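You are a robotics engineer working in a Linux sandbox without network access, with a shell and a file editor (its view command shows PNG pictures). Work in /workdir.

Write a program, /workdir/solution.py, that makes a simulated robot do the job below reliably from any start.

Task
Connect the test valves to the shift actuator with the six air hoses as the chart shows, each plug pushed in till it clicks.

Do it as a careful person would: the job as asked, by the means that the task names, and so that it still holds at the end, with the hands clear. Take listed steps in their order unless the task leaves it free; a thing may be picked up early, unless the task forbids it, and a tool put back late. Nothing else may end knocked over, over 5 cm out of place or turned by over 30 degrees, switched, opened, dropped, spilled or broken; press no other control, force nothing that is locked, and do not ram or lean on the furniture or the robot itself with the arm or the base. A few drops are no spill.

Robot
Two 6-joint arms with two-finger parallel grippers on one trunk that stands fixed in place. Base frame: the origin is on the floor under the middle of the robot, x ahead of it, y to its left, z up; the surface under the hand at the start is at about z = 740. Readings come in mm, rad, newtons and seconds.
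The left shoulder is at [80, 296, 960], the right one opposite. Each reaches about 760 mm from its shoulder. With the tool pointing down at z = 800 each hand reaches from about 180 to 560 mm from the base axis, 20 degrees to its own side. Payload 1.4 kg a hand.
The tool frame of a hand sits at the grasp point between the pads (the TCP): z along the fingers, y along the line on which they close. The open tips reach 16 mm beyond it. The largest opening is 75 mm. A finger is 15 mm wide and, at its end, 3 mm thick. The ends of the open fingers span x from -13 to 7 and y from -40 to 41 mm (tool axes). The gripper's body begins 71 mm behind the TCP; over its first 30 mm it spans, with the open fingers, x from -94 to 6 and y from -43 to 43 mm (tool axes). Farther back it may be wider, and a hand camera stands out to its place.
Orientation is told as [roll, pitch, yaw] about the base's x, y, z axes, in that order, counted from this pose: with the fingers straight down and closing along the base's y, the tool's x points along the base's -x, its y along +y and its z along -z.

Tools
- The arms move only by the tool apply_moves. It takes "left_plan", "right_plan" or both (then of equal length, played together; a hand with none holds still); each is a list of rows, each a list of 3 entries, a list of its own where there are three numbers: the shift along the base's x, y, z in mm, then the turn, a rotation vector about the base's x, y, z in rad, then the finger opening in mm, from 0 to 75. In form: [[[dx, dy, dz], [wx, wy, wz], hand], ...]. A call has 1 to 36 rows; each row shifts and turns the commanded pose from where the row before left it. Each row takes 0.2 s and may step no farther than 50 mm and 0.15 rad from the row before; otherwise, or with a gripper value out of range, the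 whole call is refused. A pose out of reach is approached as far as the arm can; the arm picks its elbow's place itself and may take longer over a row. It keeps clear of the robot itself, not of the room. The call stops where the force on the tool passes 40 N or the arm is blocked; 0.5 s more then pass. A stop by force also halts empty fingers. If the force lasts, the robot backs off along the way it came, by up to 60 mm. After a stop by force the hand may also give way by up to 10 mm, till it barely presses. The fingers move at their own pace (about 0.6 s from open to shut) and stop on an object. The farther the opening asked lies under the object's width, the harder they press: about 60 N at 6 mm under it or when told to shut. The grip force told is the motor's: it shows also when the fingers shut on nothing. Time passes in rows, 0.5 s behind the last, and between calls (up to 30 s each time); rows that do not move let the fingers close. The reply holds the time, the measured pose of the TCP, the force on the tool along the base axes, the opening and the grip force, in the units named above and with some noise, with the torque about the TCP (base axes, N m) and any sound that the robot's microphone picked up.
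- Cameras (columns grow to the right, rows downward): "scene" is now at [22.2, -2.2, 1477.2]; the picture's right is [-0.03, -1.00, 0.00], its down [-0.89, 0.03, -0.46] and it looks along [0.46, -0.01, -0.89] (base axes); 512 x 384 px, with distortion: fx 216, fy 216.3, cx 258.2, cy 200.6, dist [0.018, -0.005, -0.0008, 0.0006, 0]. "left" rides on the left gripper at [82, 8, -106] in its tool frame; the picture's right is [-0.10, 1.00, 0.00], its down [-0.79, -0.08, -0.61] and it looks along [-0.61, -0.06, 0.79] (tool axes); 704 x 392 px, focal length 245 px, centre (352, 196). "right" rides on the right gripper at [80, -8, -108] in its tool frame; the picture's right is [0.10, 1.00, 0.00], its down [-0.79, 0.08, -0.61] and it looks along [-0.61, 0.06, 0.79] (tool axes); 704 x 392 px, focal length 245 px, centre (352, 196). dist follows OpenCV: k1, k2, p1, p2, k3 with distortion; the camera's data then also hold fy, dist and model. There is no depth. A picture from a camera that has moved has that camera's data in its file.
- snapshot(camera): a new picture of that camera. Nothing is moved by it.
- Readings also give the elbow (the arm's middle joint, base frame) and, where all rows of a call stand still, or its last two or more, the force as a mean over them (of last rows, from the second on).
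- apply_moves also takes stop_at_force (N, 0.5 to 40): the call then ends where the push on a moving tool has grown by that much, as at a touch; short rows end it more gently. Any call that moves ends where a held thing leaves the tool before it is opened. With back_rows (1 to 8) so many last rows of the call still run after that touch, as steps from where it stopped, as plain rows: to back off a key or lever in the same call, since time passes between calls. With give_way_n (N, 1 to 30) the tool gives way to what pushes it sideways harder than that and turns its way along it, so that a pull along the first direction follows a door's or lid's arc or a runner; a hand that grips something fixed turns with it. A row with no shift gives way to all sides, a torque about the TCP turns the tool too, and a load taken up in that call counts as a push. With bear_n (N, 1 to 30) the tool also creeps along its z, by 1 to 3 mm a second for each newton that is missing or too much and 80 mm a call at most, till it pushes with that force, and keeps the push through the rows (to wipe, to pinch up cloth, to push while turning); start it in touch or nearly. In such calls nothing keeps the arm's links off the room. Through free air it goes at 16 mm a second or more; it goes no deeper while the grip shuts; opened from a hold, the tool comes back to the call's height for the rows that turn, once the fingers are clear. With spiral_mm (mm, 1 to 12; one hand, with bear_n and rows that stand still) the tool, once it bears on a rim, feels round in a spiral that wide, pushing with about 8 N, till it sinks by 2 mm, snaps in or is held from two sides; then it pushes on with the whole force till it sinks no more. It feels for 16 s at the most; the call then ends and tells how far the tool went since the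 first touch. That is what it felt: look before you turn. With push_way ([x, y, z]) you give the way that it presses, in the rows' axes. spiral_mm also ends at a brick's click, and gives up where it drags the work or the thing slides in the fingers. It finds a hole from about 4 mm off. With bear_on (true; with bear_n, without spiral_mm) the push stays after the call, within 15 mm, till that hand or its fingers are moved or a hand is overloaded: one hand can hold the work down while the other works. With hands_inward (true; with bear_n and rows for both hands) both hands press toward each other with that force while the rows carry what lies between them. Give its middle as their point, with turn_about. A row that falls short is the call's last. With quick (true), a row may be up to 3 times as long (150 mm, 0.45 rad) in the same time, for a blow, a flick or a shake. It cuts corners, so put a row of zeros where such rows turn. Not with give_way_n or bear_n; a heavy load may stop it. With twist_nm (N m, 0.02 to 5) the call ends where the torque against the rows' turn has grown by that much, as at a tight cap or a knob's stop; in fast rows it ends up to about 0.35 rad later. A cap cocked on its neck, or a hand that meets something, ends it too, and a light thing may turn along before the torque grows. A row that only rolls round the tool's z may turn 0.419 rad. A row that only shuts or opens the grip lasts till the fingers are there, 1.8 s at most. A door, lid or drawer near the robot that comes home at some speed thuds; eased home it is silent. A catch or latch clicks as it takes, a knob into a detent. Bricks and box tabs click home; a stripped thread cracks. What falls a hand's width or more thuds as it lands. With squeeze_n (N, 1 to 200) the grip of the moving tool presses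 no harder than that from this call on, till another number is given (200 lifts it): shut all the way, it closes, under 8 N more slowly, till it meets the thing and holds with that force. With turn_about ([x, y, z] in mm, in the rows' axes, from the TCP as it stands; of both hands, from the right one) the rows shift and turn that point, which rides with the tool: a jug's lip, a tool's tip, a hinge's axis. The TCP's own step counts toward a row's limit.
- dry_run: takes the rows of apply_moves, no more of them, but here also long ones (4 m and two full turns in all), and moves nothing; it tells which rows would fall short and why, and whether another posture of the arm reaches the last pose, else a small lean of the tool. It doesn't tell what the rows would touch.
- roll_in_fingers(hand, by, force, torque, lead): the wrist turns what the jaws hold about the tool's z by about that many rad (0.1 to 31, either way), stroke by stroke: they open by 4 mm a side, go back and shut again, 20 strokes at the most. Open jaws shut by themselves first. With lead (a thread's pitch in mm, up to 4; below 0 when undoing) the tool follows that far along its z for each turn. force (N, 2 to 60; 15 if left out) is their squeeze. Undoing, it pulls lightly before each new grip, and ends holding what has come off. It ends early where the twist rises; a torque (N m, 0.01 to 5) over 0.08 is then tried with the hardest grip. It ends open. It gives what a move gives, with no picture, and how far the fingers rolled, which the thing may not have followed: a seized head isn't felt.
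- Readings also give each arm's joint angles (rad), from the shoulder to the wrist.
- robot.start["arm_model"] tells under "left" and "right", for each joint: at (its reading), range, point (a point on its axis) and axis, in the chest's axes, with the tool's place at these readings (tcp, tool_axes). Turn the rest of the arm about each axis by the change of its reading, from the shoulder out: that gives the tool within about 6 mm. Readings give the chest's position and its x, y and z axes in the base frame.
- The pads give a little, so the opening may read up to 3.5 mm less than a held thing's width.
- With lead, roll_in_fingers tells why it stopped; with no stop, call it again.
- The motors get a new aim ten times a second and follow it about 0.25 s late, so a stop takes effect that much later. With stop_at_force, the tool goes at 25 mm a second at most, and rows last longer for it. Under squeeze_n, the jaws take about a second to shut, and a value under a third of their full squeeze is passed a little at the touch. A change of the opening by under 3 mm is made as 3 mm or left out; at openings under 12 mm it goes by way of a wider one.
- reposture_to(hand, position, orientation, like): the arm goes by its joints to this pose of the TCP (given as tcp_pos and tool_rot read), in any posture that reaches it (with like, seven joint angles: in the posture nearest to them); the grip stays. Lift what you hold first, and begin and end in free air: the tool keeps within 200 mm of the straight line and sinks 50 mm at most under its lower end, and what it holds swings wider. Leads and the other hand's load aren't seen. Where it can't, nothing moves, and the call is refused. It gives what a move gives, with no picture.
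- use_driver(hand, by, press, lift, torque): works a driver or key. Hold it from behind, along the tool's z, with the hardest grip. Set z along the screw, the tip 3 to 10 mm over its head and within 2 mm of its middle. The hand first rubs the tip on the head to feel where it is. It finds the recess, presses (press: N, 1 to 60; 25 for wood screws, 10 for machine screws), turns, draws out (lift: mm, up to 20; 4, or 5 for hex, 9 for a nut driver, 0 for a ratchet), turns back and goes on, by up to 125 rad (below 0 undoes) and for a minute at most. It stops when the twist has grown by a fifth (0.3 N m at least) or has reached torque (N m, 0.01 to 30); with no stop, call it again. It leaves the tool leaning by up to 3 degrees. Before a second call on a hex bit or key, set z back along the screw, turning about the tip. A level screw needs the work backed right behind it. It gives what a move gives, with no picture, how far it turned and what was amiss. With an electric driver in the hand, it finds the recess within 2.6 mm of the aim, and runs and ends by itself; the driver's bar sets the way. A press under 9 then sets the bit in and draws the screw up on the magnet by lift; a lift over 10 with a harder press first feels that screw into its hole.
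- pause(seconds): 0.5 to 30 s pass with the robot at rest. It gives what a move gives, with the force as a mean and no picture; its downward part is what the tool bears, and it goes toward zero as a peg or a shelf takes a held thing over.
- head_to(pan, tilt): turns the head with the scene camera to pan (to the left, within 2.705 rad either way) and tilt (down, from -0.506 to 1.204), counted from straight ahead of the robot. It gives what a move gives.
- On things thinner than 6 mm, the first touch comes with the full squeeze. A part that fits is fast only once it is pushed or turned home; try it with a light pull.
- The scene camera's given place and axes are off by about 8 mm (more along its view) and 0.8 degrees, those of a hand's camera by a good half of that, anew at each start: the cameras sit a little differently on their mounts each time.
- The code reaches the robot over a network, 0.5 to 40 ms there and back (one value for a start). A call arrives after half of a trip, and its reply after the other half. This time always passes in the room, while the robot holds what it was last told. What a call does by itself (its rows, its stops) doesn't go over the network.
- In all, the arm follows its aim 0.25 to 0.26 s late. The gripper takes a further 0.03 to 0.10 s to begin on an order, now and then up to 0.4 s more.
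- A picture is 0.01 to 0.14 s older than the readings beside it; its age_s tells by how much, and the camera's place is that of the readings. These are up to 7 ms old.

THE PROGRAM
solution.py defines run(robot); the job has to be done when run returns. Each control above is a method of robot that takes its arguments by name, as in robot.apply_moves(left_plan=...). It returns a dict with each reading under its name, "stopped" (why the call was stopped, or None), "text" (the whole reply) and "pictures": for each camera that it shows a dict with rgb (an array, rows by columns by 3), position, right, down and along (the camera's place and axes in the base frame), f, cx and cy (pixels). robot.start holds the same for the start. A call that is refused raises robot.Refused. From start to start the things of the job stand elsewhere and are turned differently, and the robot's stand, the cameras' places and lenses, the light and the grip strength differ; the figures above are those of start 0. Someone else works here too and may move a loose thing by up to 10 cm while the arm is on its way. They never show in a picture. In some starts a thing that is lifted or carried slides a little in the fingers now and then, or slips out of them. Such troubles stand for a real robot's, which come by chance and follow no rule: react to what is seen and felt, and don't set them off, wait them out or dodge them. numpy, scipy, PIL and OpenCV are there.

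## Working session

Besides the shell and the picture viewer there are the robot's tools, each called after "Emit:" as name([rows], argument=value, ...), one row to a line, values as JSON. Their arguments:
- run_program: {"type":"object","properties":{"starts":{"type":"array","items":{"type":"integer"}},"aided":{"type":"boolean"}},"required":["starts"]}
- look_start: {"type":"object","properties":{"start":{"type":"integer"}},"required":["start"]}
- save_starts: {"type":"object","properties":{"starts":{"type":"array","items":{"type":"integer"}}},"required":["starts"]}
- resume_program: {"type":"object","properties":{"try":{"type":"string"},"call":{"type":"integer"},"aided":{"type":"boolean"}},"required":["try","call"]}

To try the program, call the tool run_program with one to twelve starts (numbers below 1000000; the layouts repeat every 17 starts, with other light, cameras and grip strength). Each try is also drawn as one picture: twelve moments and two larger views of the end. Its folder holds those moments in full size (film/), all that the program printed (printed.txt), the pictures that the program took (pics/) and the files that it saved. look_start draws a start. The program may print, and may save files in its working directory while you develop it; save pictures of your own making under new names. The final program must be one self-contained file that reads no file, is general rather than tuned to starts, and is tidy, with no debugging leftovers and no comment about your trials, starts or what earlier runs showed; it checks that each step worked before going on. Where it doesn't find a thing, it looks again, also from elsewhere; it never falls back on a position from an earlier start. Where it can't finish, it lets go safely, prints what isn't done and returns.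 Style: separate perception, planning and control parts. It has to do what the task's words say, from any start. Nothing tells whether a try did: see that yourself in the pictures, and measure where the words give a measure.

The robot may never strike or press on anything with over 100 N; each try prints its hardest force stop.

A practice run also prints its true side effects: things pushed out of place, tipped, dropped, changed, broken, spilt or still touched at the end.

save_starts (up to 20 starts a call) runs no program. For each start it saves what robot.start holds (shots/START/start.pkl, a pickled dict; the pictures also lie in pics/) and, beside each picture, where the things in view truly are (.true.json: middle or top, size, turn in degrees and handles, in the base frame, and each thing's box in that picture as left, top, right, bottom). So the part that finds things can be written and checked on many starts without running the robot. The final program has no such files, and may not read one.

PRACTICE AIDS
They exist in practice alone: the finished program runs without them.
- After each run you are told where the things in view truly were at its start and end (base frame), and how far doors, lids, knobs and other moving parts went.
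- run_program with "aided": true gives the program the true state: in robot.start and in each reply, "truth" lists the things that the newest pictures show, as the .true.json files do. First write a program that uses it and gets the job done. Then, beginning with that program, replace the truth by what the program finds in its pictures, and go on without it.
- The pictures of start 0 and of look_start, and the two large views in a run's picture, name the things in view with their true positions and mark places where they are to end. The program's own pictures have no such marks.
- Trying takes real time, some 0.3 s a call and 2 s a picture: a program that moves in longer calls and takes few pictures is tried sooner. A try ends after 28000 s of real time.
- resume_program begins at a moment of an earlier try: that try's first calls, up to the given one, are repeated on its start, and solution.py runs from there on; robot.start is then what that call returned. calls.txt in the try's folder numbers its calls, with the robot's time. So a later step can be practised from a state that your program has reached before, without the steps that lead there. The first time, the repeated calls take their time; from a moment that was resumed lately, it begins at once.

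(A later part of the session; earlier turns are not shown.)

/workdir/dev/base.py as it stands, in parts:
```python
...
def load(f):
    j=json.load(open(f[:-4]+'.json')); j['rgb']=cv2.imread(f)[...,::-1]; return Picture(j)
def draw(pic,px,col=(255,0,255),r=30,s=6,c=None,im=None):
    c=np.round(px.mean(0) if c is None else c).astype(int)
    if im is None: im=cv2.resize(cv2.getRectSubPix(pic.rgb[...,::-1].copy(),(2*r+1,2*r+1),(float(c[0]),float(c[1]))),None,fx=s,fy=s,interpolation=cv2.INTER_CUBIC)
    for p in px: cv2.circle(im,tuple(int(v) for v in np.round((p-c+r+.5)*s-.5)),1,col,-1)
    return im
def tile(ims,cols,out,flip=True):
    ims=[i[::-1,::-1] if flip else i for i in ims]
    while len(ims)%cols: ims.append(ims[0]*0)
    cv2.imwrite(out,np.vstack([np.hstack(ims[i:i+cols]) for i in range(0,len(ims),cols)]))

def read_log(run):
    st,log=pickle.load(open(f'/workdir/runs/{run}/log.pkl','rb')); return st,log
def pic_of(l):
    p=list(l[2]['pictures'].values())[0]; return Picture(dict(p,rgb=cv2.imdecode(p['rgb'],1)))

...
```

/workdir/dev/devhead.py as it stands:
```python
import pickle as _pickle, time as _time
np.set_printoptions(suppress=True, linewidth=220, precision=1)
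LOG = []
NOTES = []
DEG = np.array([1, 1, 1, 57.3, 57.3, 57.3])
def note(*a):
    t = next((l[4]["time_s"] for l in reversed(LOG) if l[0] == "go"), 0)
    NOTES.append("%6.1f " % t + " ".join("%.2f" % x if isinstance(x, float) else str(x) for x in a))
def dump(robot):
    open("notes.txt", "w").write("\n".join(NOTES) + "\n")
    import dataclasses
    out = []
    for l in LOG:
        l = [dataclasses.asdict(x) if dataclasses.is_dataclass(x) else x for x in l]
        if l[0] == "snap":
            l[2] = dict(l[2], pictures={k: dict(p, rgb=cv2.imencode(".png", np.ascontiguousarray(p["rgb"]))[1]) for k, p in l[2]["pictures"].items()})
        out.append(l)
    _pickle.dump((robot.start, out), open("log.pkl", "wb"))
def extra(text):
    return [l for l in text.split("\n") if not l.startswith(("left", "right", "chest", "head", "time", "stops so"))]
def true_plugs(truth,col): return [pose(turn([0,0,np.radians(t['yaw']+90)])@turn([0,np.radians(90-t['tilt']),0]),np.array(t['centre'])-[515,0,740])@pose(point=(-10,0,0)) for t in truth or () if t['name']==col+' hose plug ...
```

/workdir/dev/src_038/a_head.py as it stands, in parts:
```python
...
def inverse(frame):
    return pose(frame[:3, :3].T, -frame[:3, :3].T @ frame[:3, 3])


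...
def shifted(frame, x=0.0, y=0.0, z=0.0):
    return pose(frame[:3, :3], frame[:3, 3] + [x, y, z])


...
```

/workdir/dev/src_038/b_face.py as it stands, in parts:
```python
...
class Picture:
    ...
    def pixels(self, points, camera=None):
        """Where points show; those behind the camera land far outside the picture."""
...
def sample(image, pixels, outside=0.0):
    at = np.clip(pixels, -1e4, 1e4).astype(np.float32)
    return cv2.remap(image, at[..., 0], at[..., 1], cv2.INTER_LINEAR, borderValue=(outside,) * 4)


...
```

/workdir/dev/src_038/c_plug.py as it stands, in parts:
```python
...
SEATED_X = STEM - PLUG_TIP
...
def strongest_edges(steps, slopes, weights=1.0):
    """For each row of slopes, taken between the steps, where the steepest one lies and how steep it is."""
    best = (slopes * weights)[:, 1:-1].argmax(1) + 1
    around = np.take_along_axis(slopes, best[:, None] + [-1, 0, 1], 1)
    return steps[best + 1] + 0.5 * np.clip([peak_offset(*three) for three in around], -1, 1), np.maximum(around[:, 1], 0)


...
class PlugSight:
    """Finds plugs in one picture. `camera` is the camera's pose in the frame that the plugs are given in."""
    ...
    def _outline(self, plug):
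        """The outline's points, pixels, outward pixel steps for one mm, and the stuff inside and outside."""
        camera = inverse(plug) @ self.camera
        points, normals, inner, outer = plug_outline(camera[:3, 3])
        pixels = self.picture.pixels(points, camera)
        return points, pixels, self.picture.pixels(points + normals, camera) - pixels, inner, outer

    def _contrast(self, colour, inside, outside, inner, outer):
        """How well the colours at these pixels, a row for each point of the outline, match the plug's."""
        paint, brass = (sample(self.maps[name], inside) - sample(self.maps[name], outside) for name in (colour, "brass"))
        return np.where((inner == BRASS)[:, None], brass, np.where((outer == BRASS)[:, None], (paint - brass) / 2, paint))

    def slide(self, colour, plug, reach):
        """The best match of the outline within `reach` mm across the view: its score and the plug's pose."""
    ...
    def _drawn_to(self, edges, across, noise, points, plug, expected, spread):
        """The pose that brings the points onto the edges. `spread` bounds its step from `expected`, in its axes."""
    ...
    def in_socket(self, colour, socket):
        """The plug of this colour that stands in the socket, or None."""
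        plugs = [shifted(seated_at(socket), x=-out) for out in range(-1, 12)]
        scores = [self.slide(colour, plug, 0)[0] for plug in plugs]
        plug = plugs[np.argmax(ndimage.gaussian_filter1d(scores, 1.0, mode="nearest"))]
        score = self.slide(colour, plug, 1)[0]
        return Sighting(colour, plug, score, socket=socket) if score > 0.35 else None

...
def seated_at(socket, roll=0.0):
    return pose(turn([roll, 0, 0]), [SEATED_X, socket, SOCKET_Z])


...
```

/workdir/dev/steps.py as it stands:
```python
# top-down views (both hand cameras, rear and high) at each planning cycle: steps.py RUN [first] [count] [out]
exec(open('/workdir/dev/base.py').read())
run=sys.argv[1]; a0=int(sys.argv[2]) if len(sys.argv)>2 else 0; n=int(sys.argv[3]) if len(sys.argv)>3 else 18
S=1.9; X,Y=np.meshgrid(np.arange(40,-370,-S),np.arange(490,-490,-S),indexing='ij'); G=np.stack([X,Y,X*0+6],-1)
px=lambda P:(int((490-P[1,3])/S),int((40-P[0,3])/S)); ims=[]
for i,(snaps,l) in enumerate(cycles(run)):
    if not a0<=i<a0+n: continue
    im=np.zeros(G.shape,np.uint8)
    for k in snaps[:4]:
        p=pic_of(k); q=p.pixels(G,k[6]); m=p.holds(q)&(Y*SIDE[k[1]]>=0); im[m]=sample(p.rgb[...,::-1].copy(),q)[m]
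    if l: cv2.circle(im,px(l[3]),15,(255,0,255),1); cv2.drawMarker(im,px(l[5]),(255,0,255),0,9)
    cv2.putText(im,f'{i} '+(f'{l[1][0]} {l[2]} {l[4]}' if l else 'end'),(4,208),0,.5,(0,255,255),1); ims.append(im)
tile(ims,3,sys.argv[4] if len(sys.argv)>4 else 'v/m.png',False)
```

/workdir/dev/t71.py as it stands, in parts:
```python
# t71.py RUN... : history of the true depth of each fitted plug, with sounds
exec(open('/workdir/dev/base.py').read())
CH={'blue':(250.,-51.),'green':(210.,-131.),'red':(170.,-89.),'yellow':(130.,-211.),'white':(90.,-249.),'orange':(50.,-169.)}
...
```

```bash
cd /workdir; sed -n '/STEP right blue/,$p' runs/038_start362/notes.txt | grep -E "STEP|TROUBLE|held|hover|width|near|down" | grep -A40 -m1 "did not go in" | cut -c1-215 | head -44;  python dev/steps.py 038_start362 12 12
```

```text
 867.6 TROUBLE the plug did not go in
 887.0 STEP right orange [ -80.4 -349. ] 50.00 [-17.  50.] (0.55, 0, False) 
 895.9 hover 0.94 cover None [] 0.00 [-2.7 -2.7 -0.1  0.1  0.2 -0.5] None
 898.8 near 1.00 [ 0.1  0.2 -1.1  0.   0.1 -0.4] None tool [-0.1  1.6 -0.4  0.7  0.1  0.6]
 900.8 down 0 [ 1.2  0.1  1.2 -0.   0.2  0.1]
 902.1 width 14.80
 908.0 held 0.96 tip [-15.2  46.3  47.5] axis [ 0.2 -0.7] grip [-8.8  0.6 10.4] None F [-3.9 -5.3  0.4] 14.80 0 free [0.6 0.6]
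 910.6 held 0.97 tip [-8.  52.  41.8] axis [-0.2 -0.4] grip [-8.6  0.2 10.1] None F [-4.7 -5.4  0.8] 14.80 0 free [-1.2 -0.3]
 913.1 held 0.97 tip [-4.7 47.5 37.8] axis [ 0.5 -0.3] grip [-8.7  0.2 10.2] None F [-4.1 -2.7  0.7] 14.80 0 free [-0.1 -0.1]
 915.6 held 0.97 tip [-3.4 49.2 40.7] axis [-0.3 -0.3] grip [-9.1  0.2 10.3] None F [-4.3 -4.5  0.2] 14.80 0 free [0.6 0.2]
 919.0 held 0.97 tip [ 8.2 49.7 39.7] axis [ 0.4 -0.4] grip [-9.4  0.2 10.3] None F [-13.   -3.6  -0.4] 14.80 0 free [1.1 0.6]
 937.2 STEP left blue [-45.6 -23.5] -51.00 [-17. -51.] (0.55, 0, False) 
 945.5 hover 0.64 cover None [] 0.00 [ -7.2 -11.6  -0.7   0.    0.1  38.7] [ -2.5   2.3  -7.7   4.  -25.3 -55.1]
 949.9 near 0.42 [1.4 4.1 1.3 0.  0.  0.4] [ -1.1   6.4  -6.4   4.1 -25.2 -54.7] tool [-0.3 -4.7 -1.2 -0.2 -0.2 -1.4]
 951.9 down 0 [-1.8  0.5  0.2 -0.1 -0.2  0.1]
 953.2 width 16.00
 956.2 held 0.63 tip [-16.7 -45.2  42.6] axis [  0.7 -20.9] grip [-11.    0.    1.3] [ -6.9   6.5   0.7   2.7  -2.8 -50.8] F [-4.8  4.9  0.3] 16.00 0 free [20.8 20.8]
 959.1 held 0.40 tip [ -8.8 -51.4  32.7] axis [0.4 0.2] grip [-9.4  3.6  3.2] [ -6.1  -1.2  -1.3   1.1  -5.1 -13.6] F [-2.7  2.6  1.2] 16.00 0 free [18.3 19.6]
 959.1 TROUBLE the plug has slipped in the fingers
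 978.7 STEP right blue [-42.6 -19.6] -51.00 [-17. -51.] (0.55, 0, False) 
 983.9 hover 0.55 cover None [] 0.00 [-6.4 -5.1 -0.5  0.1  0.2 46.3] [ -4.7  10.4  -6.4  12.4 -21.9 -63.9]
 988.5 near 0.38 [-0.  -0.9  3.5  0.  -0.   1. ] [ -6.6  10.4  -2.8  11.9 -21.  -62.1] tool [ 2.1  3.1 -3.8  0.6 -0.2 -1. ]
 990.5 down 0 [-0.1 -0.8  1.2  0.1  0.2  0. ]
 991.8 width 15.50
 994.3 held 0.55 tip [-16.1 -52.4  43.1] axis [ -1.8 -21.7] grip [-10.5   0.4  -0.9] [ -6.3   7.1   0.8   0.7  -1.8 -69.7] F [-4.3 -2.1  0.2] 15.50 0 free [22.1 22.1]
 997.2 held 0.37 tip [ -9.7 -53.3  33.7] axis [ 3.2 -0.7] grip [-7.8  2.5  1.8] [ -4.3   0.4  -2.4   0.1  -2.4 -16.8] F [-3.  -1.1  1.8] 15.50 0 free [21.7 21.9]
 997.2 TROUBLE the plug has slipped in the fingers
1016.8 STEP left blue [-45.8 -15.6] -51.00 [-17. -51.] (0.55, 0, False) 
1025.3 hover 0.66 cover None [] 0.00 [ -5.7 -11.4  -0.5  -0.1  -0.3  36. ] [ -7.7   4.8  -6.7  13.6 -20.8 -76.8]
1029.4 near 0.41 [ 0.3  2.9  3.2  0.   0.  -0.2] [ -7.5   7.3  -3.7  12.8 -22.2 -71. ] tool [-0.8 -5.7 -2.8 -0.2  0.2 -0.8]
1031.4 down 0 [-1.5 -1.5 -0.5  0.2 -0.2 -0.2]
1032.7 width 15.20
1035.3 held 0.54 tip [ -6.3 -53.3  48.4] axis [ -0.2 -11.1] grip [-13.3   1.5   5.1] [-13.1   8.8  -0.1   5.9  -7.5 -74.1] F [-4.5  5.5  0.9] 15.20 0 free [11.4 11.4]
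1037.9 held 0.34 tip [ -7.4 -51.8  33.4] axis [-0.6 -7.6] grip [-12.9   4.    2. ] [-11.5   6.2   0.8   1.5  -2.  -62.6] F [-3.8  3.6  1.5] 15.20 0 free [23.4 17.4]
1037.9 TROUBLE the plug has slipped in the fingers
1056.9 STEP right blue [-43.1 -19.9] -51.00 [-17. -51.] (0.55, 0, False) 
1062.3 hover 0.62 cover None [] 0.00 [-5.3 -5.2 -0.5 -0.1 -0.2 37.5] [ -6.5  10.6  -6.6  13.9 -21.8 -77.5]
1066.6 near 0.51 [ 0.1  0.7  1.3 -0.  -0.  -0.3] [ -6.4  11.2  -5.3  13.9 -21.8 -77.8] tool [ 1.1  0.7 -1.7  0.6 -0.4  0.3]
1068.5 down 0 [-0.5 -0.2 -0.3 -0.1  0.1  0.1]
1069.9 width 15.00
1072.4 held 0.64 tip [-18.6 -48.7  42.7] axis [  2.7 -21.1] grip [-8.2 -0.1  3.2] [-11.9   9.    1.2   1.4  -0.8 -84.3] F [-4.3 -1.9  0.9] 15.00 0 free [21.3 21.3]
```

View /workdir/v/m.png

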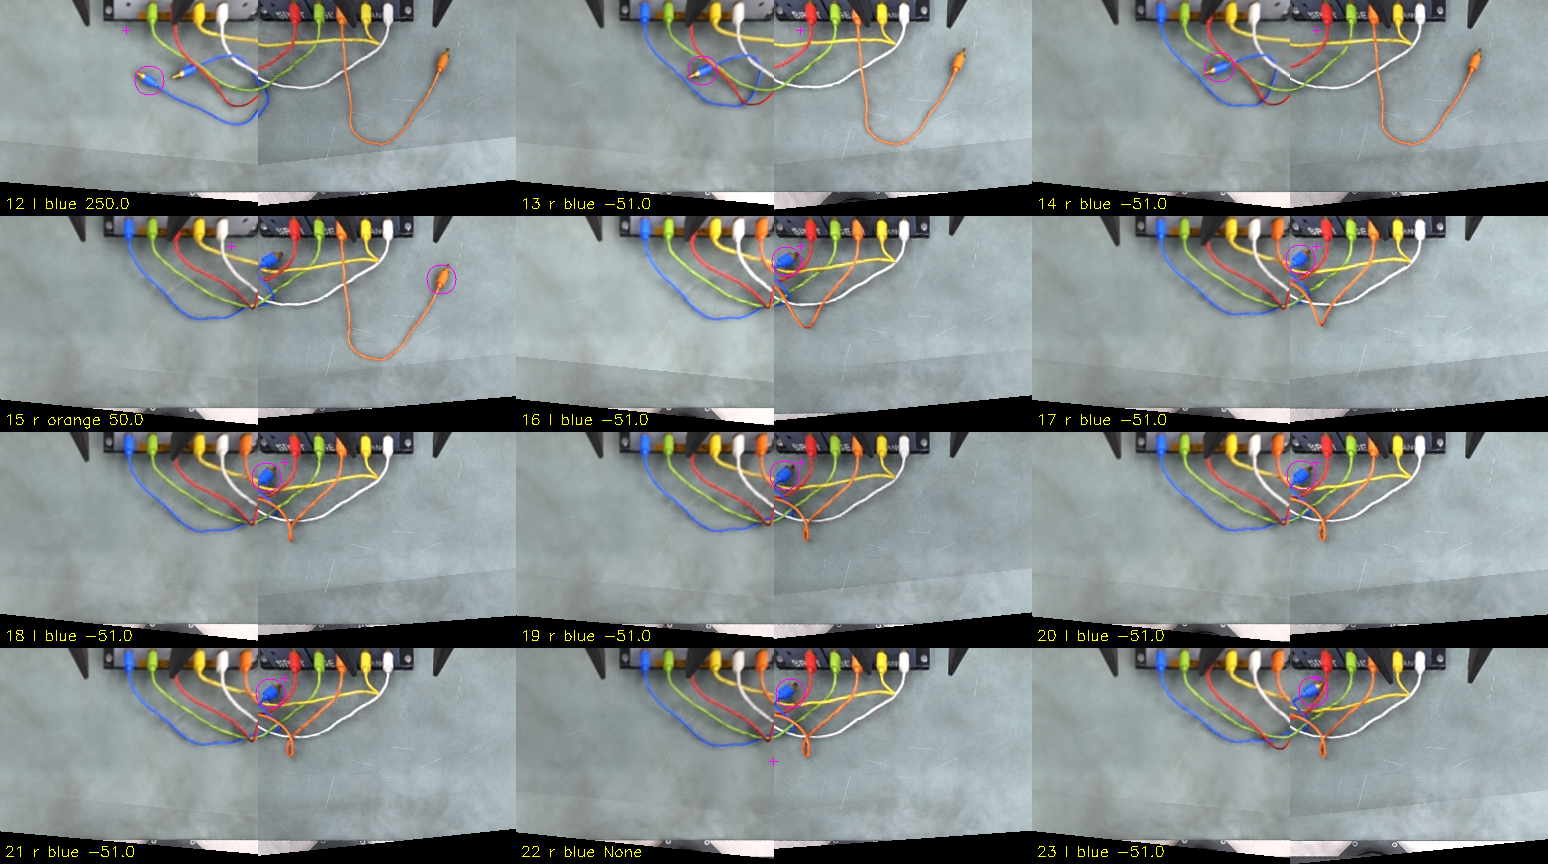

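```bash
cd /workdir; cat dev/base.py; sed -n 1,135p src/c_plug.py
```

```text
import pickle,json,time,glob,sys,os
for _f in sorted(glob.glob('/workdir/src/*.py')): exec(open(_f).read())
exec(open('/workdir/dev/devhead.py').read())
RIG0=pose(point=(515,0,740))
def load(f):
    j=json.load(open(f[:-4]+'.json')); j['rgb']=cv2.imread(f)[...,::-1]; return Picture(j)
def draw(pic,px,col=(255,0,255),r=30,s=6,c=None,im=None):
    c=np.round(px.mean(0) if c is None else c).astype(int)
    if im is None: im=cv2.resize(cv2.getRectSubPix(pic.rgb[...,::-1].copy(),(2*r+1,2*r+1),(float(c[0]),float(c[1]))),None,fx=s,fy=s,interpolation=cv2.INTER_CUBIC)
    for p in px: cv2.circle(im,tuple(int(v) for v in np.round((p-c+r+.5)*s-.5)),1,col,-1)
    return im
def tile(ims,cols,out,flip=True):
    ims=[i[::-1,::-1] if flip else i for i in ims]
    while len(ims)%cols: ims.append(ims[0]*0)
    cv2.imwrite(out,np.vstack([np.hstack(ims[i:i+cols]) for i in range(0,len(ims),cols)]))

def read_log(run):
    st,log=pickle.load(open(f'/workdir/runs/{run}/log.pkl','rb')); return st,log
def pic_of(l):
    p=list(l[2]['pictures'].values())[0]; return Picture(dict(p,rgb=cv2.imdecode(p['rgb'],1)))

def cycles(run):
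    """For each planning cycle the lookout snapshots (in pairs) and the step that followed."""
    st,log=read_log(run); out=[]; snaps=[]
    for a,b in zip(log,log[1:]):
        if a[0]==b[0]=='snap' and a[1]=='left' and b[1]=='right': snaps+=[a,b]
        if b[0]=='step' and snaps: out.append((snaps,b)); snaps=[]
    return out+([(snaps,None)] if len(snaps)>=4 else [])


# A plug's frame lies in the middle of its coloured body, with x toward the tip.
NOTHING, BRASS, PAINT = range(3)
PLUG_TIP, PLUG_RADIUS, STEM = 31.0, 8.0, 14.0
SEATED_X = STEM - PLUG_TIP
PLUG_PARTS = np.array([(17, 30, 2.5, BRASS), (11, 17, 7.8, BRASS), (-10.3, 11, 7.8, PAINT),
                       (-18, -10.3, 3.8, PAINT), (-45, -18, 2, PAINT)])


def plug_stuff(eye, points):
    """What of a plug is seen from `eye` toward the points, all in the plug's frame."""
    rays = (points - eye)[:, None]
    back, front, radius, stuff = PLUG_PARTS.T
    square = (rays[..., 1:] ** 2).sum(-1)
    nearest = -(rays[..., 1:] @ eye[1:]) / square
    depth = nearest ** 2 - (eye[1:] @ eye[1:] - radius ** 2) / square
    half = np.sqrt(np.maximum(depth, 0))
    ends = (np.array([back, front])[:, None] - eye[0]) / (rays[..., 0] + 1e-9)
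    enter, leave = np.maximum(nearest - half, ends.min(0)), np.minimum(nearest + half, ends.max(0))
    enter[enter >= leave] = np.inf
    return np.where(np.isfinite(enter.min(1)), stuff[enter.argmin(1)], NOTHING).astype(int)


PLUG_SIDES = np.array([(x, 2.5) for x in range(19, 29, 2)] + [(x, 7.9) for x in range(-9, 17, 2)]
                      + [(-14, 3.7), (-16, 3.7)])
PLUG_RIMS = np.array([(17, 8.0), (11, 8.0), (-10.4, 7.7)])
CLOSE_RIMS = np.array([(x, 7.9, side * angle) for side in (-1, 1) for x, arc in (
    (16.5, (0.45, 1.0, 4)), (10.3, (0.1, 1.25, 7)), (-9.9, (1.3, 2.6, 8))) for angle in np.linspace(*arc)])
# A plug that tips in the fingers turns about this point.
PIVOT = pose(point=(15, 0, 10))
PLUG_TOP = grid(np.arange(-9, 9), np.arange(-5, 6), 6)
LEAD = 0.25
PLUG_WAKE = np.array([[(x, share * (x + 12), -4) for x in range(-55, -28, 3)] for share in np.linspace(-0.5, 0.5, 21)])
PLUG_FLANKS = grid(np.arange(-18, 14), [-14, -12, 12, 14], 4)
PLUG_AROUND = grid(np.arange(-50, 55), np.arange(-24, 25), 0)


def on_cylinders(eye, x, radius, angle, lengthwise=False):
    """Points on a plug's edges, `angle` round from the side that faces the eye, and directions across them."""
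    sine, cosine = np.sin(angle + np.arctan2(eye[1], eye[2])), np.cos(angle + np.arctan2(eye[1], eye[2]))
    points = np.stack([x, radius * sine, radius * cosine], 1)
    along = np.where(np.reshape(lengthwise, (-1, 1)), [1, 0, 0], np.stack([0 * x, cosine, -sine], 1))
    normals = np.cross(along, points - eye)
    return points, normals / np.linalg.norm(normals, axis=1, keepdims=True)


def plug_outline(eye):
    """Points on the edges that show from `eye`, their outward directions, and the stuff inside and outside."""
    away = max(np.hypot(eye[1], eye[2]), 9.0)
    edges = [(x, radius, angle, 0) for x, radius in PLUG_RIMS for angle in np.linspace(-np.pi, np.pi, 33)[1:]]
    edges += [(x, radius, side * np.arccos(radius / away), 1) for x, radius in PLUG_SIDES for side in (-1, 1)]
    x, radius, angle, lengthwise = np.array(edges).T
    points, normals = on_cylinders(eye, x, radius, angle, lengthwise)
    inner, close, outer, beyond = (plug_stuff(eye, points + k * normals) for k in (-1.2, -0.4, 0.4, 1.2))
    keep = (close != outer) & (close == inner) & (outer == beyond) & ~((x == 17) & (np.abs(angle) < 0.3))
    normals[inner < outer] *= -1
    return points[keep], normals[keep], np.maximum(inner, outer)[keep], np.minimum(inner, outer)[keep]


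def strongest_edges(steps, slopes, weights=1.0):
    """For each row of slopes, taken between the steps, where the steepest one lies and how steep it is."""
    best = (slopes * weights)[:, 1:-1].argmax(1) + 1
    around = np.take_along_axis(slopes, best[:, None] + [-1, 0, 1], 1)
    return steps[best + 1] + 0.5 * np.clip([peak_offset(*three) for three in around], -1, 1), np.maximum(around[:, 1], 0)


COLOURS = ("blue", "green", "red", "yellow", "white", "orange")
# Mixes of red, green and blue in which each stuff is brighter than what lies round it, also in the shade.
TINTS = {"blue": (-1, 0, 1), "green": (-0.5, 1, -0.5), "red": (1, -1, 0), "yellow": (0, 1, -1),
         "white": (0, 0, 1), "orange": (1, -1, 0), "brass": (1, 0, -1)}


def colour_maps(rgb):
    """For each colour and for brass, how much each pixel looks like it. Brass is duller than yellow and orange,
    and the actuator is duller than blue."""
    hue, saturation, value = hsv_of(rgb)
    pale = saturation < 0.25
    usual = float(np.median(np.r_[value[:len(value) // 2][pale[:len(value) // 2]], 1.0]))
    bare = (pale & (np.abs(value - usual) < 0.25 * usual)).astype(np.float32)
    table = (cv2.blur(bare * value, (71, 71)) + 0.05 * usual) / (cv2.blur(bare, (71, 71)) + 0.05)
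    bright = (value - table) / np.clip(1.02 - table, 0.02, 0.35 * table + 0.02)
    vivid = np.clip((saturation - 0.25) / 0.25, 0, 1) * np.clip((value - 0.1) / 0.1, 0, 1)
    glare = np.clip((value - 0.93) / 0.05, 0, 1)
    shine = np.clip(bright - 0.5, glare, 1)
    bleached = glare * np.clip((140 - rgb[..., 1] + rgb[..., 2]) / 20, 0, 1)
    bands = {"red": (-15, 11), "orange": (14, 32 + 8 * shine + 22 * bleached), "brass": (32 + 8 * shine, 46 - 4 * shine),
             "yellow": (46 - 4 * shine, 64), "green": (66, 100), "blue": (200, 240)}
    maps = {name: vivid * np.clip(np.minimum(hue - low, high - hue) / 3 + 0.5, 0, 1)
            for name, (low, high) in bands.items()}
    maps["blue"] *= np.clip((saturation - 0.35) / 0.35, 0, 1)
    return dict(maps, white=(1 - vivid) * np.clip(bright, 0, 1))


def behind_blocks(eye, points):
    """Whether the blocks stand on these points or between them and the eye."""
    bounds = (np.array([[-3, -275, -1], [140, 275, 86]]) - eye) / (points[..., None, :] - eye + 1e-9)
    return bounds.min(-2).max(-1) < np.minimum(bounds.max(-2).min(-1), 1)


TABLE_GRID = grid(np.arange(-350, 150, 3), np.arange(-600, 600, 3), PLUG_RADIUS)


class Trail(NamedTuple):
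    """The visible course of a hose from one plug on, a point for each mm. `loads` tells at which of them a hose
    of which colour lies on it, and `room` how far the next other hose is, or 0 where this one is hidden."""
    points: np.ndarray
    loads: list
    room: np.ndarray


@dataclass(eq=False)
class Sighting:
    """A plug that stands in `socket`, or else lies on the table, perhaps under a hose of the colour `cover`.
    Without a score it is hidden, and only supposed to lie where its hose is last seen."""
    colour: str
    plug: np.ndarray
    score: float
    cover: str | None = None
    socket: float | None = None
    trail: Trail | None = None


class PlugSight:
    """Finds plugs in one picture. `camera` is the camera's pose in the frame that the plugs are given in."""

    def __init__(self, picture, camera):
        self.picture, self.camera = picture, camera
        self.rgb = picture.rgb.astype(np.float32)
        self.maps = colour_maps(self.rgb)

    def _outline(self, plug):
        """The outline's points, pixels, outward pixel steps for one mm, and the stuff inside and outside."""
        camera = inverse(plug) @ self.camera
        points, normals, inner, outer = plug_outline(camera[:3, 3])
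```

```bash
cd /workdir; sed -n 135,307p src/c_plug.py; cat src/a_head.py
```

```text
        points, normals, inner, outer = plug_outline(camera[:3, 3])
        pixels = self.picture.pixels(points, camera)
        return points, pixels, self.picture.pixels(points + normals, camera) - pixels, inner, outer

    def _contrast(self, colour, inside, outside, inner, outer):
        """How well the colours at these pixels, a row for each point of the outline, match the plug's."""
        paint, brass = (sample(self.maps[name], inside) - sample(self.maps[name], outside) for name in (colour, "brass"))
        return np.where((inner == BRASS)[:, None], brass, np.where((outer == BRASS)[:, None], (paint - brass) / 2, paint))

    def slide(self, colour, plug, reach):
        """The best match of the outline within `reach` mm across the view: its score and the plug's pose."""
        _, pixels, out, inner, outer = self._outline(plug)
        depth = carry(inverse(self.camera), plug[:3, 3])[2]
        if depth < 40:
            return -1.0, plug
        steps = np.arange(-reach, reach + 0.1, 1.5 if reach > 3 else 1.0)
        shifts = np.stack(np.meshgrid(steps, steps), -1).reshape(-1, 2)
        spots = pixels[:, None] + shifts * self.picture.focal / depth
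        scores = self._contrast(colour, spots - 1.8 * out[:, None], spots + 1.8 * out[:, None], inner, outer).mean(0)
        return scores.max(), nudged(plug, np.r_[self.camera[:3, :2] @ shifts[scores.argmax()], 0, 0, 0])

    def _drawn_to(self, edges, across, noise, points, plug, expected, spread):
        """The pose that brings the points onto the edges. `spread` bounds its step from `expected`, in its axes."""
        def misfit(step):
            moved = self.picture.pixels(points, inverse(expected @ nudged(np.eye(4), step)) @ self.camera)
            return ((moved - edges) * across).sum(1) / noise

        step, _ = robust_fit(misfit, step_between(np.eye(4), inverse(expected) @ plug), spread, 1.5, np.zeros(6), 4)
        return expected @ nudged(np.eye(4), step)

    def on_table(self, colour, plug):
        """The score and pose of a plug that lies on the table about where `plug` shows."""
        eye = self.camera[:3, 3]
        ray = plug[:3, 3] - eye
        plug = level = lying_at(eye + ray * (PLUG_RADIUS - eye[2]) / min(ray[2], -1.0), heading_of(plug))
        for search in (3.0, 2.0, 1.5):
            points, pixels, out, inner, outer = self._outline(plug)
            across = out / np.linalg.norm(out, axis=1, keepdims=True)
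            steps = np.arange(-search - 1, search + 1.1, 0.5)
            spots = pixels[:, None] + steps[:, None] * across[:, None]
            shades = sample(self.rgb, spots)
            fitting = self._contrast(colour, spots - 1.5 * across[:, None], spots + 1.5 * across[:, None], inner, outer)
            offsets, slopes = strongest_edges(steps, np.linalg.norm(shades[:, 2:] - shades[:, :-2], axis=-1),
                                              0.3 + np.maximum(fitting[:, 1:-1], 0))
            plug = self._drawn_to(pixels + offsets[:, None] * across, across, (0.25 + 6 / (slopes + 0.1)) * search / 1.5,
                                  points, plug, level, [8, 8, 0.7, 0.001, 0.01, 0.3])
        return self.slide(colour, plug, 0)[0], plug

    def _rims(self, plug):
        """The points, pixels and outward directions of the rims that show from close behind."""
        camera = inverse(plug) @ self.camera
        points, normals = on_cylinders(camera[:3, 3], *CLOSE_RIMS.T)
        normals *= np.sign((normals * points)[:, 1:].sum(1, keepdims=True))
        pixels = self.picture.pixels(points, camera)
        out = self.picture.pixels(points + normals, camera) - pixels
        return points, pixels, out / np.linalg.norm(out, axis=1, keepdims=True)

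    def close_up(self, colour, expected, reach, spread, tilts=(0.0,)):
        """The score, pose and tilt of a plug between the fingers, within `reach` pixels of where it is expected.
        The view from behind tells its tilt and its place along its axis only roughly: `spread` bounds the step."""
        brass, paint = (np.maximum(self.rgb @ np.float32(TINTS[name]), 0) for name in ("brass", colour))
        shifts = grid(*(np.arange(-r, r + 1) for r in reach), 0).reshape(-1, 3)[:, :2]

        def tint(spots):
            return np.where(CLOSE_RIMS[:, :1] > 15, sample(brass, spots), sample(paint, spots))

        def moved(step):
            return expected @ nudged(PIVOT, step[:6]) @ inverse(PIVOT)

        def best_shift(tilt):
            _, pixels, out = self._rims(moved(np.r_[0, 0, 0, 0, tilt, 0]))
            inside, outside = (tint((pixels + k * out)[:, None] + shifts) for k in (-1.5, 1.5))
            scores = np.clip((inside - outside) / (inside + outside + 20) / 0.4, -1, 1).mean(0)
            merits = scores + 0.5 * np.clip((inside - outside) / 150, -1, 1).mean(0)
            return merits.max(), scores[merits.argmax()], shifts[merits.argmax()], tilt

        def misfit(step):
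            """The last entry of the step is by how many pixels the colour bleeds past the rims."""
            return (((self.picture.pixels(points, inverse(moved(step)) @ self.camera) - edges) * out).sum(1) + step[6]) / noise

        _, score, shift, tilt = max(map(best_shift, tilts), key=lambda found: found[0])
        shift = shift / self.picture.focal * carry(inverse(self.camera), expected[:3, 3])[2]
        step = np.r_[expected[:3, :3].T @ self.camera[:3, :2] @ shift, 0, tilt, 0, 0]
        centre = np.r_[0, 0, 0, 0, tilt * (len(tilts) == 1), 0, 0]
        for search in (2.5, 2.0, 1.5):
            points, pixels, out = self._rims(moved(step))
            steps = np.arange(-search - 1, search + 1.1, 0.5)
            tints = tint(pixels[:, None] + steps[:, None] * out[:, None])
            offsets, slopes = strongest_edges(steps, tints[:, :-2] - tints[:, 2:])
            edges, noise = pixels + offsets[:, None] * out, 0.25 + 3 / (slopes + 0.1)
            step, _ = robust_fit(misfit, step, [*spread, 0.001, 0.1 if len(tilts) > 1 else 0.005, 0.02, 1.0], 1.5, centre, 4)
        return score, moved(step), step[4]

    def _shown(self, colour, plug, points):
        """How much of a colour shows at these points of a plug's frame."""
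        return sample(self.maps[colour], self.picture.pixels(carry(plug, points), self.camera))

    def _lead(self, colour, plug):
        """How clearly a hose leaves the plug's tail, which tells it from the tip where that is hidden."""
        return self._shown(colour, plug, PLUG_WAKE).max(0).mean()

    def cover(self, colour, plug):
        """The colour of another hose that shows both on this plug and beside it, or None."""
        share, other = max((min(self._shown(other, plug, PLUG_TOP).mean(), 2 * self._shown(other, plug, PLUG_FLANKS).mean()),
                            other) for other in COLOURS if other != colour)
        return other if share > 0.05 else None

    def clutter(self, colour, plug):
        """Which points of PLUG_AROUND are hidden by other hoses that reach beyond the plug, or by the blocks."""
        own, beside = self._shown(colour, plug, PLUG_AROUND), np.abs(PLUG_AROUND[..., 1]) > 10
        hoses = [cv2.blur(self._shown(other, plug, PLUG_AROUND) - own, (3, 3)) > 0.55 for other in COLOURS]
        blocks = behind_blocks(self.camera[:3, 3], carry(plug, PLUG_AROUND))
        return np.any([blocks, *(hose for hose in hoses if (hose & beside).sum() > 25)], 0)

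    def hose_at(self, colour, hold):
        """The frame `hold` shifted sideways onto the hose of this colour that runs along its x, or None."""
        offsets = np.arange(-15, 16)
        shown = ndimage.uniform_filter1d(self._shown(colour, hold, grid(np.arange(-8, 9), offsets, 2 - PLUG_RADIUS)).mean(1), 3)
        return hold @ pose(point=(0, offsets[shown.argmax()], 0)) if shown.max() > 0.3 else None

    def in_socket(self, colour, socket):
        """The plug of this colour that stands in the socket, or None."""
        plugs = [shifted(seated_at(socket), x=-out) for out in range(-1, 12)]
        scores = [self.slide(colour, plug, 0)[0] for plug in plugs]
        plug = plugs[np.argmax(ndimage.gaussian_filter1d(scores, 1.0, mode="nearest"))]
        score = self.slide(colour, plug, 1)[0]
        return Sighting(colour, plug, score, socket=socket) if score > 0.35 else None

    def find_lying(self, colour, near=None):
        """The plugs of this colour that show whole on the table, or on the part of it near a point."""
        blobs = cv2.blur(sample(self.maps[colour], self.picture.pixels(TABLE_GRID, self.camera)), (5, 5))
        blobs[behind_blocks(self.camera[:3, 3], TABLE_GRID)] = 0
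        if near is not None:
            blobs[np.linalg.norm(TABLE_GRID - near, axis=-1) > 130] = 0
        found = []
        for _ in range(8):
            _, strength, _, (u, v) = cv2.minMaxLoc(blobs)
            if strength < 0.42:
                break
            cv2.circle(blobs, (u, v), 6, 0, -1)
            trials = [self.slide(colour, lying_at(TABLE_GRID[v, u], heading), 7.5)
                      for heading in np.linspace(-np.pi, np.pi, 24, endpoint=False)]
            score, plug = max(trials, key=lambda trial: trial[0] + LEAD * self._lead(colour, trial[1]))
            if score > 0.25:
                score, plug = self.on_table(colour, plug)
                if score > 0.35 and self.picture.holds(self._outline(plug)[1]).all():
                    found.append(Sighting(colour, plug, score, self.cover(colour, plug)))
        return distinct(found)


def lying_at(point, heading):
    return pose(turn([0, 0, heading]), [point[0], point[1], PLUG_RADIUS])


def seated_at(socket, roll=0.0):
    return pose(turn([roll, 0, 0]), [SEATED_X, socket, SOCKET_Z])


def heading_of(plug):
    return np.arctan2(plug[1, 0], plug[0, 0])


def apart(one, other):
    return np.linalg.norm(one[:3, 3] - other[:3, 3])


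def distinct(sightings):
    """The best sighting of each plug, the clearest first."""
    kept = []
    for sighting in sorted(sightings, key=lambda sighting: -sighting.score):
        if all(apart(sighting.plug, other.plug) > (20 if sighting.colour == other.colour else 12) for other in kept):
            kept.append(sighting)
    return kept
"""Connects the test valves to the shift actuator with six air hoses, as the chart shows.

Lengths are in mm, angles in rad, poses are 4x4 matrices in the base frame unless named otherwise.
The rig's frame lies on the table under the socket faces, midway between the two blocks:
x points into the sockets, y to the left, z up.
"""
import math
import random
from collections import Counter
from contextlib import suppress
from dataclasses import dataclass, replace
from functools import cache
from itertools import accumulate, chain, product, takewhile
from typing import NamedTuple

import cv2
import numpy as np
from scipy import ndimage
from scipy.optimize import linear_sum_assignment
from scipy.spatial.transform import Rotation

# ======================================================================================
# Geometry
# ======================================================================================

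HANDS = ("left", "right")
SIDE = {"left": 1, "right": -1}
TOOL_DOWN = np.diag([-1.0, 1.0, -1.0])
TABLE_Z = 740.0

VALVES = {1: 250.0, 2: 210.0, 3: 170.0, 4: 130.0, 5: 90.0, 6: 50.0}
PORTS = {"SPLIT A": -51.0, "SPLIT B": -89.0, "GEAR A": -131.0, "GEAR B": -169.0,
         "RANGE A": -211.0, "RANGE B": -249.0}
SOCKETS = (*VALVES.values(), *PORTS.values())
SOCKET_Z = 40.0
RIG_HALF_WIDTH = 292.0
TABLE_EDGE = -322.0


def unit(v):
    return np.asarray(v, float) / np.linalg.norm(v)


def turn(rotvec):
    return cv2.Rodrigues(np.asarray(rotvec, float))[0]


def rotvec_of(matrix):
    axis = (matrix - matrix.T)[[2, 0, 1], [1, 2, 0]]
    size = math.hypot(*axis)
    return axis * math.atan2(size, matrix.trace() - 1) / size if size > 1e-12 else cv2.Rodrigues(matrix)[0].ravel()


def pose(axes=np.eye(3), point=(0, 0, 0)):
    result = np.eye(4)
    result[:3, :3], result[:3, 3] = axes, point
    return result


def inverse(frame):
    return pose(frame[:3, :3].T, -frame[:3, :3].T @ frame[:3, 3])


def carry(frame, points):
    return np.asarray(points, float) @ frame[:3, :3].T + frame[:3, 3]


def nudged(frame, step):
    """The frame shifted by step[:3] and turned about its own origin by step[3:], in its parent's axes."""
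    return pose(turn(step[3:]) @ frame[:3, :3], frame[:3, 3] + step[:3])


def step_between(start, end):
    return np.r_[end[:3, 3] - start[:3, 3], rotvec_of(end[:3, :3] @ start[:3, :3].T)]


def shifted(frame, x=0.0, y=0.0, z=0.0):
    return pose(frame[:3, :3], frame[:3, 3] + [x, y, z])


def tool_at(point, pitch, yaw=0.0):
    """A tool pose with the fingers raised forward from straight down by `pitch`."""
    return pose(turn([0, 0, yaw]) @ turn([0, -pitch, 0]) @ TOOL_DOWN, point)


def grid(xs, ys, z):
    """Points in a level plane, a row for each y."""
    return np.stack(np.broadcast_arrays(*np.meshgrid(xs, ys), z), -1).astype(float)


def robust_fit(misfit, start, spread, outlier, centre=None, rounds=6):
    """Gauss-Newton fit. misfit(x) is in standard deviations and counts less beyond `outlier`;
    x is drawn toward `centre` within `spread`. Returns x and the information matrix of the data."""
    x = np.array(start, float)
    spread = np.asarray(spread, float)
    centre = x.copy() if centre is None else centre
    for _ in range(rounds):
        error = misfit(x)
        slopes = np.array([(misfit(x + d) - error) / d.sum() for d in np.diag(spread * 1e-3)]).T
        weighted = slopes.T / (1 + (error / outlier) ** 2)
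        information = weighted @ slopes
        change = np.linalg.solve(information + np.diag(spread ** -2), weighted @ error + (x - centre) / spread ** 2)
        x -= change
        if np.max(np.abs(change / spread)) < 1e-3:
            break
    return x, information
```

```bash
cd /workdir; cat > dev/t72.py <<'E'
# collects the final-check pictures with true depths
exec(open('/workdir/dev/base.py').read())
CH={'blue':(250.,-51.),'green':(210.,-131.),'red':(170.,-89.),'yellow':(130.,-211.),'white':(90.,-249.),'orange':(50.,-169.)}
out=[]
for d in sorted(glob.glob('runs/03[4-8]*/log.pkl')):
    run=d.split('/')[1]; st,log=read_log(run); first=next(i for i,l in enumerate(log) if l[0]=='step'); step=0
    for a,l in zip(log[first:],log[first+1:]):
        if l[0]!='snap' or not l[5]: continue
        tool=l[6]@inverse(l[7]); x,y,z=tool[:3,3]
        kind='low' if abs(x+150)<12 and abs(abs(y)-160)<12 and abs(z-150)<12 else 'close' if abs(x+95)<8 and abs(z-110)<8 and abs(tool[0,2]-np.sin(.4))<.05 else None
        if not kind: continue
        T={}
        for t in l[2].get('truth') or ():
            c=t['name'].split()[0]
            if t['name'].endswith('hose plug') and 777<t['centre'][2]<783 and t['centre'][0]>499:
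                for s in CH[c]:
                    if abs(t['centre'][1]-s)<3: T[c,s]=t['centre'][0]
        if len(T)>5: out.append((run,kind,l,T))
pickle.dump(out,open('dev/final_views.pkl','wb')); print(len(out),Counter(k for _,k,_,_ in out),Counter(v for *_,T in out for v in T.values()))
E
python dev/t72.py
cat > dev/t73.py <<'E'
exec(open('/workdir/dev/base.py').read())
V=pickle.load(open('dev/final_views.pkl','rb')); ims=[]
for run,kind,l,T in V:
    if run in('038_start474',) and (kind=='close' or l[1]=='right'):
        p=pic_of(l)
        for (c,s),x in sorted(T.items(),key=lambda k:k[0][1]):
            if s<0:
                px=p.pixels(np.array([[-14.,s,40]]),l[6]); im=draw(p,px[:0],r=26,s=5,c=px[0]); cv2.putText(im,f'{kind} {x}',(4,18),0,.6,(0,255,255),2); ims.append(im)
tile(ims[:20],5,'v/m.png',False)
E
python dev/t73.py
```

```text
143 Counter({'low': 128, 'close': 15}) Counter({508.0: 982, 507.0: 166, 505.0: 34, 506.0: 29, 504.0: 6, 503.0: 2})
```

View /workdir/v/m.png

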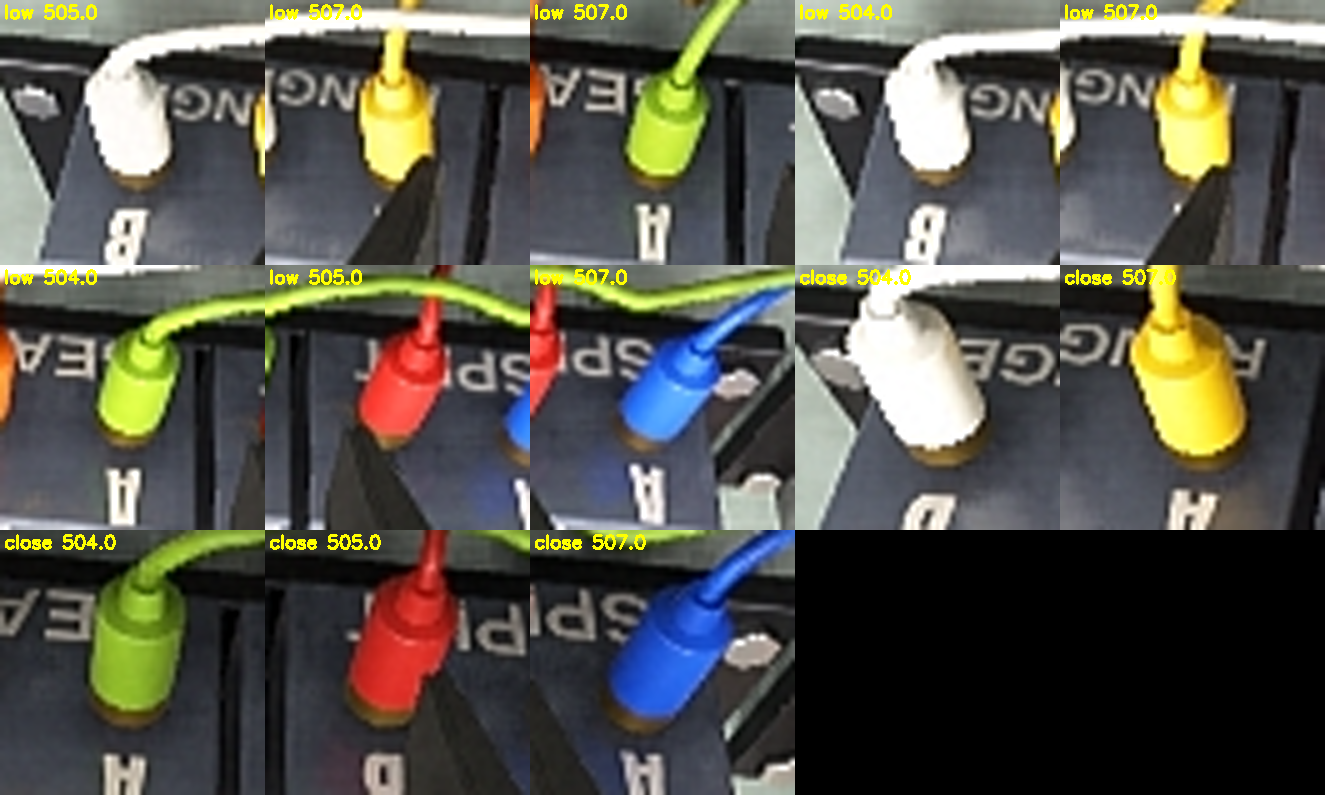

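```bash
cd /workdir; cat > dev/t74.py <<'E'
exec(open('/workdir/dev/base.py').read())
V=pickle.load(open('dev/final_views.pkl','rb')); R=[]
def fine(S,colour,plug,side):
    level=plug
    for search in (2.5,1.5):
        points,pixels,out,inner,outer=S._outline(plug)
        across=out/np.linalg.norm(out,axis=1,keepdims=True); steps=np.arange(-search-1,search+1.1,.5)
        spots=pixels[:,None]+steps[:,None]*across[:,None]; shades=sample(S.rgb,spots)
        fitting=S._contrast(colour,spots-1.5*across[:,None],spots+1.5*across[:,None],inner,outer)
        offsets,slopes=strongest_edges(steps,np.linalg.norm(shades[:,2:]-shades[:,:-2],axis=-1),0.3+np.maximum(fitting[:,1:-1],0))
        plug=S._drawn_to(pixels+offsets[:,None]*across,across,(0.25+6/(slopes+.1))*search/1.5,points,plug,level,[4,side,.001,.001,.001,.001])
    return plug[0,3]-SEATED_X
for run,kind,l,T in V:
    S=PlugSight(pic_of(l),l[6])
    for (c,s),x in T.items():
        g=S.in_socket(c,s)
        if not g: continue
        outs=np.arange(-4,8.1,.5); sc=ndimage.gaussian_filter1d([S.slide(c,shifted(seated_at(s),x=-o),0)[0] for o in outs],2,mode='nearest')
        R.append((run,kind,l[1],c,s,x-508,abs(s-l[6][1,3]),g.score,g.plug[0,3]-SEATED_X,-outs[sc.argmax()],fine(S,c,g.plug,.5)))
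pickle.dump(R,open('dev/final_est.pkl','wb'))
E
python dev/t74.py; cat > dev/t75.py <<'E'
import pickle,numpy as np
R=pickle.load(open('/workdir/dev/final_est.pkl','rb'))
def st(name,rows):
    if not rows: return
    a=np.array([r[5:] for r in rows]); print('%-26s n=%4d'%(name,len(a)),*['%5.1f±%.2f'%(np.mean(a[:,k]-a[:,0]),np.std(a[:,k]-a[:,0])) for k in (3,4,5)])
for kind in('low','close'):
    for lo,hi in((0,60),(60,130),(130,250),(250,600)): st(f'{kind} dy {lo}-{hi}',[r for r in R if r[1]==kind and lo<=r[6]<hi])
near=[r for r in R if r[1]=='low' and r[6]<130]
for c,s in sorted({(r[3],r[4]) for r in near}): st(f'{c} {s}',[r for r in near if (r[3],r[4])==(c,s)])
for x in range(0,-6,-1): st(f'true {x}',[r for r in near if r[5]==x])
E
python dev/t75.py
```

```text
low dy 0-60                n= 283   1.1±0.70   1.5±1.08   0.1±1.06
low dy 60-130              n= 259   0.4±1.16   0.2±1.15   0.1±0.69
low dy 130-250             n=  46  -0.7±0.95  -0.9±0.69   0.1±0.41
low dy 250-600             n= 490   0.8±0.73   0.5±0.71   0.3±0.60
close dy 0-60              n=  18   0.7±0.94   0.7±1.14   0.0±0.46
close dy 60-130            n=  30   1.1±0.51   0.9±0.64   0.1±0.45
close dy 130-250           n=  26   1.0±0.52   0.6±0.58   0.0±0.39
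close dy 250-600           n=  34   1.0±0.45   0.5±0.56   0.4±0.45
blue -51.0                 n=  48  -0.9±1.12  -0.9±1.16   0.1±0.31
blue 250.0                 n=  62   0.9±0.38   0.6±0.52   0.5±0.36
green -131.0               n=  56   1.1±0.50   1.0±0.53  -0.2±0.46
green 210.0                n=  56   1.0±0.42   2.1±1.08   0.9±1.46
red -89.0                  n=  43   0.3±1.09  -0.1±1.02  -0.2±1.00
red 170.0                  n=  49   1.1±0.59   1.4±0.60   0.4±0.46
white -249.0               n=  44   1.2±0.73   0.9±0.84  -0.1±0.66
white 90.0                 n=  62   0.6±1.12   0.5±1.15   0.0±0.72
yellow -211.0              n=  63   1.1±0.87   1.6±1.20  -0.5±0.96
yellow 130.0               n=  59   0.9±0.91   1.4±1.32   0.2±0.90
true 0                     n= 445   0.6±0.87   0.8±1.27   0.1±0.93
true -1                    n=  69   1.3±1.24   1.1±1.32   0.2±0.81
true -2                    n=  13   1.5±1.34   1.3±1.12   0.6±0.42
true -3                    n=  12   1.1±1.19   0.8±1.12   0.1±0.46
true -4                    n=   2   1.5±0.50   1.8±0.25   0.3±0.12
true -5                    n=   1   5.0±0.00   4.0±0.00   0.1±0.00
```

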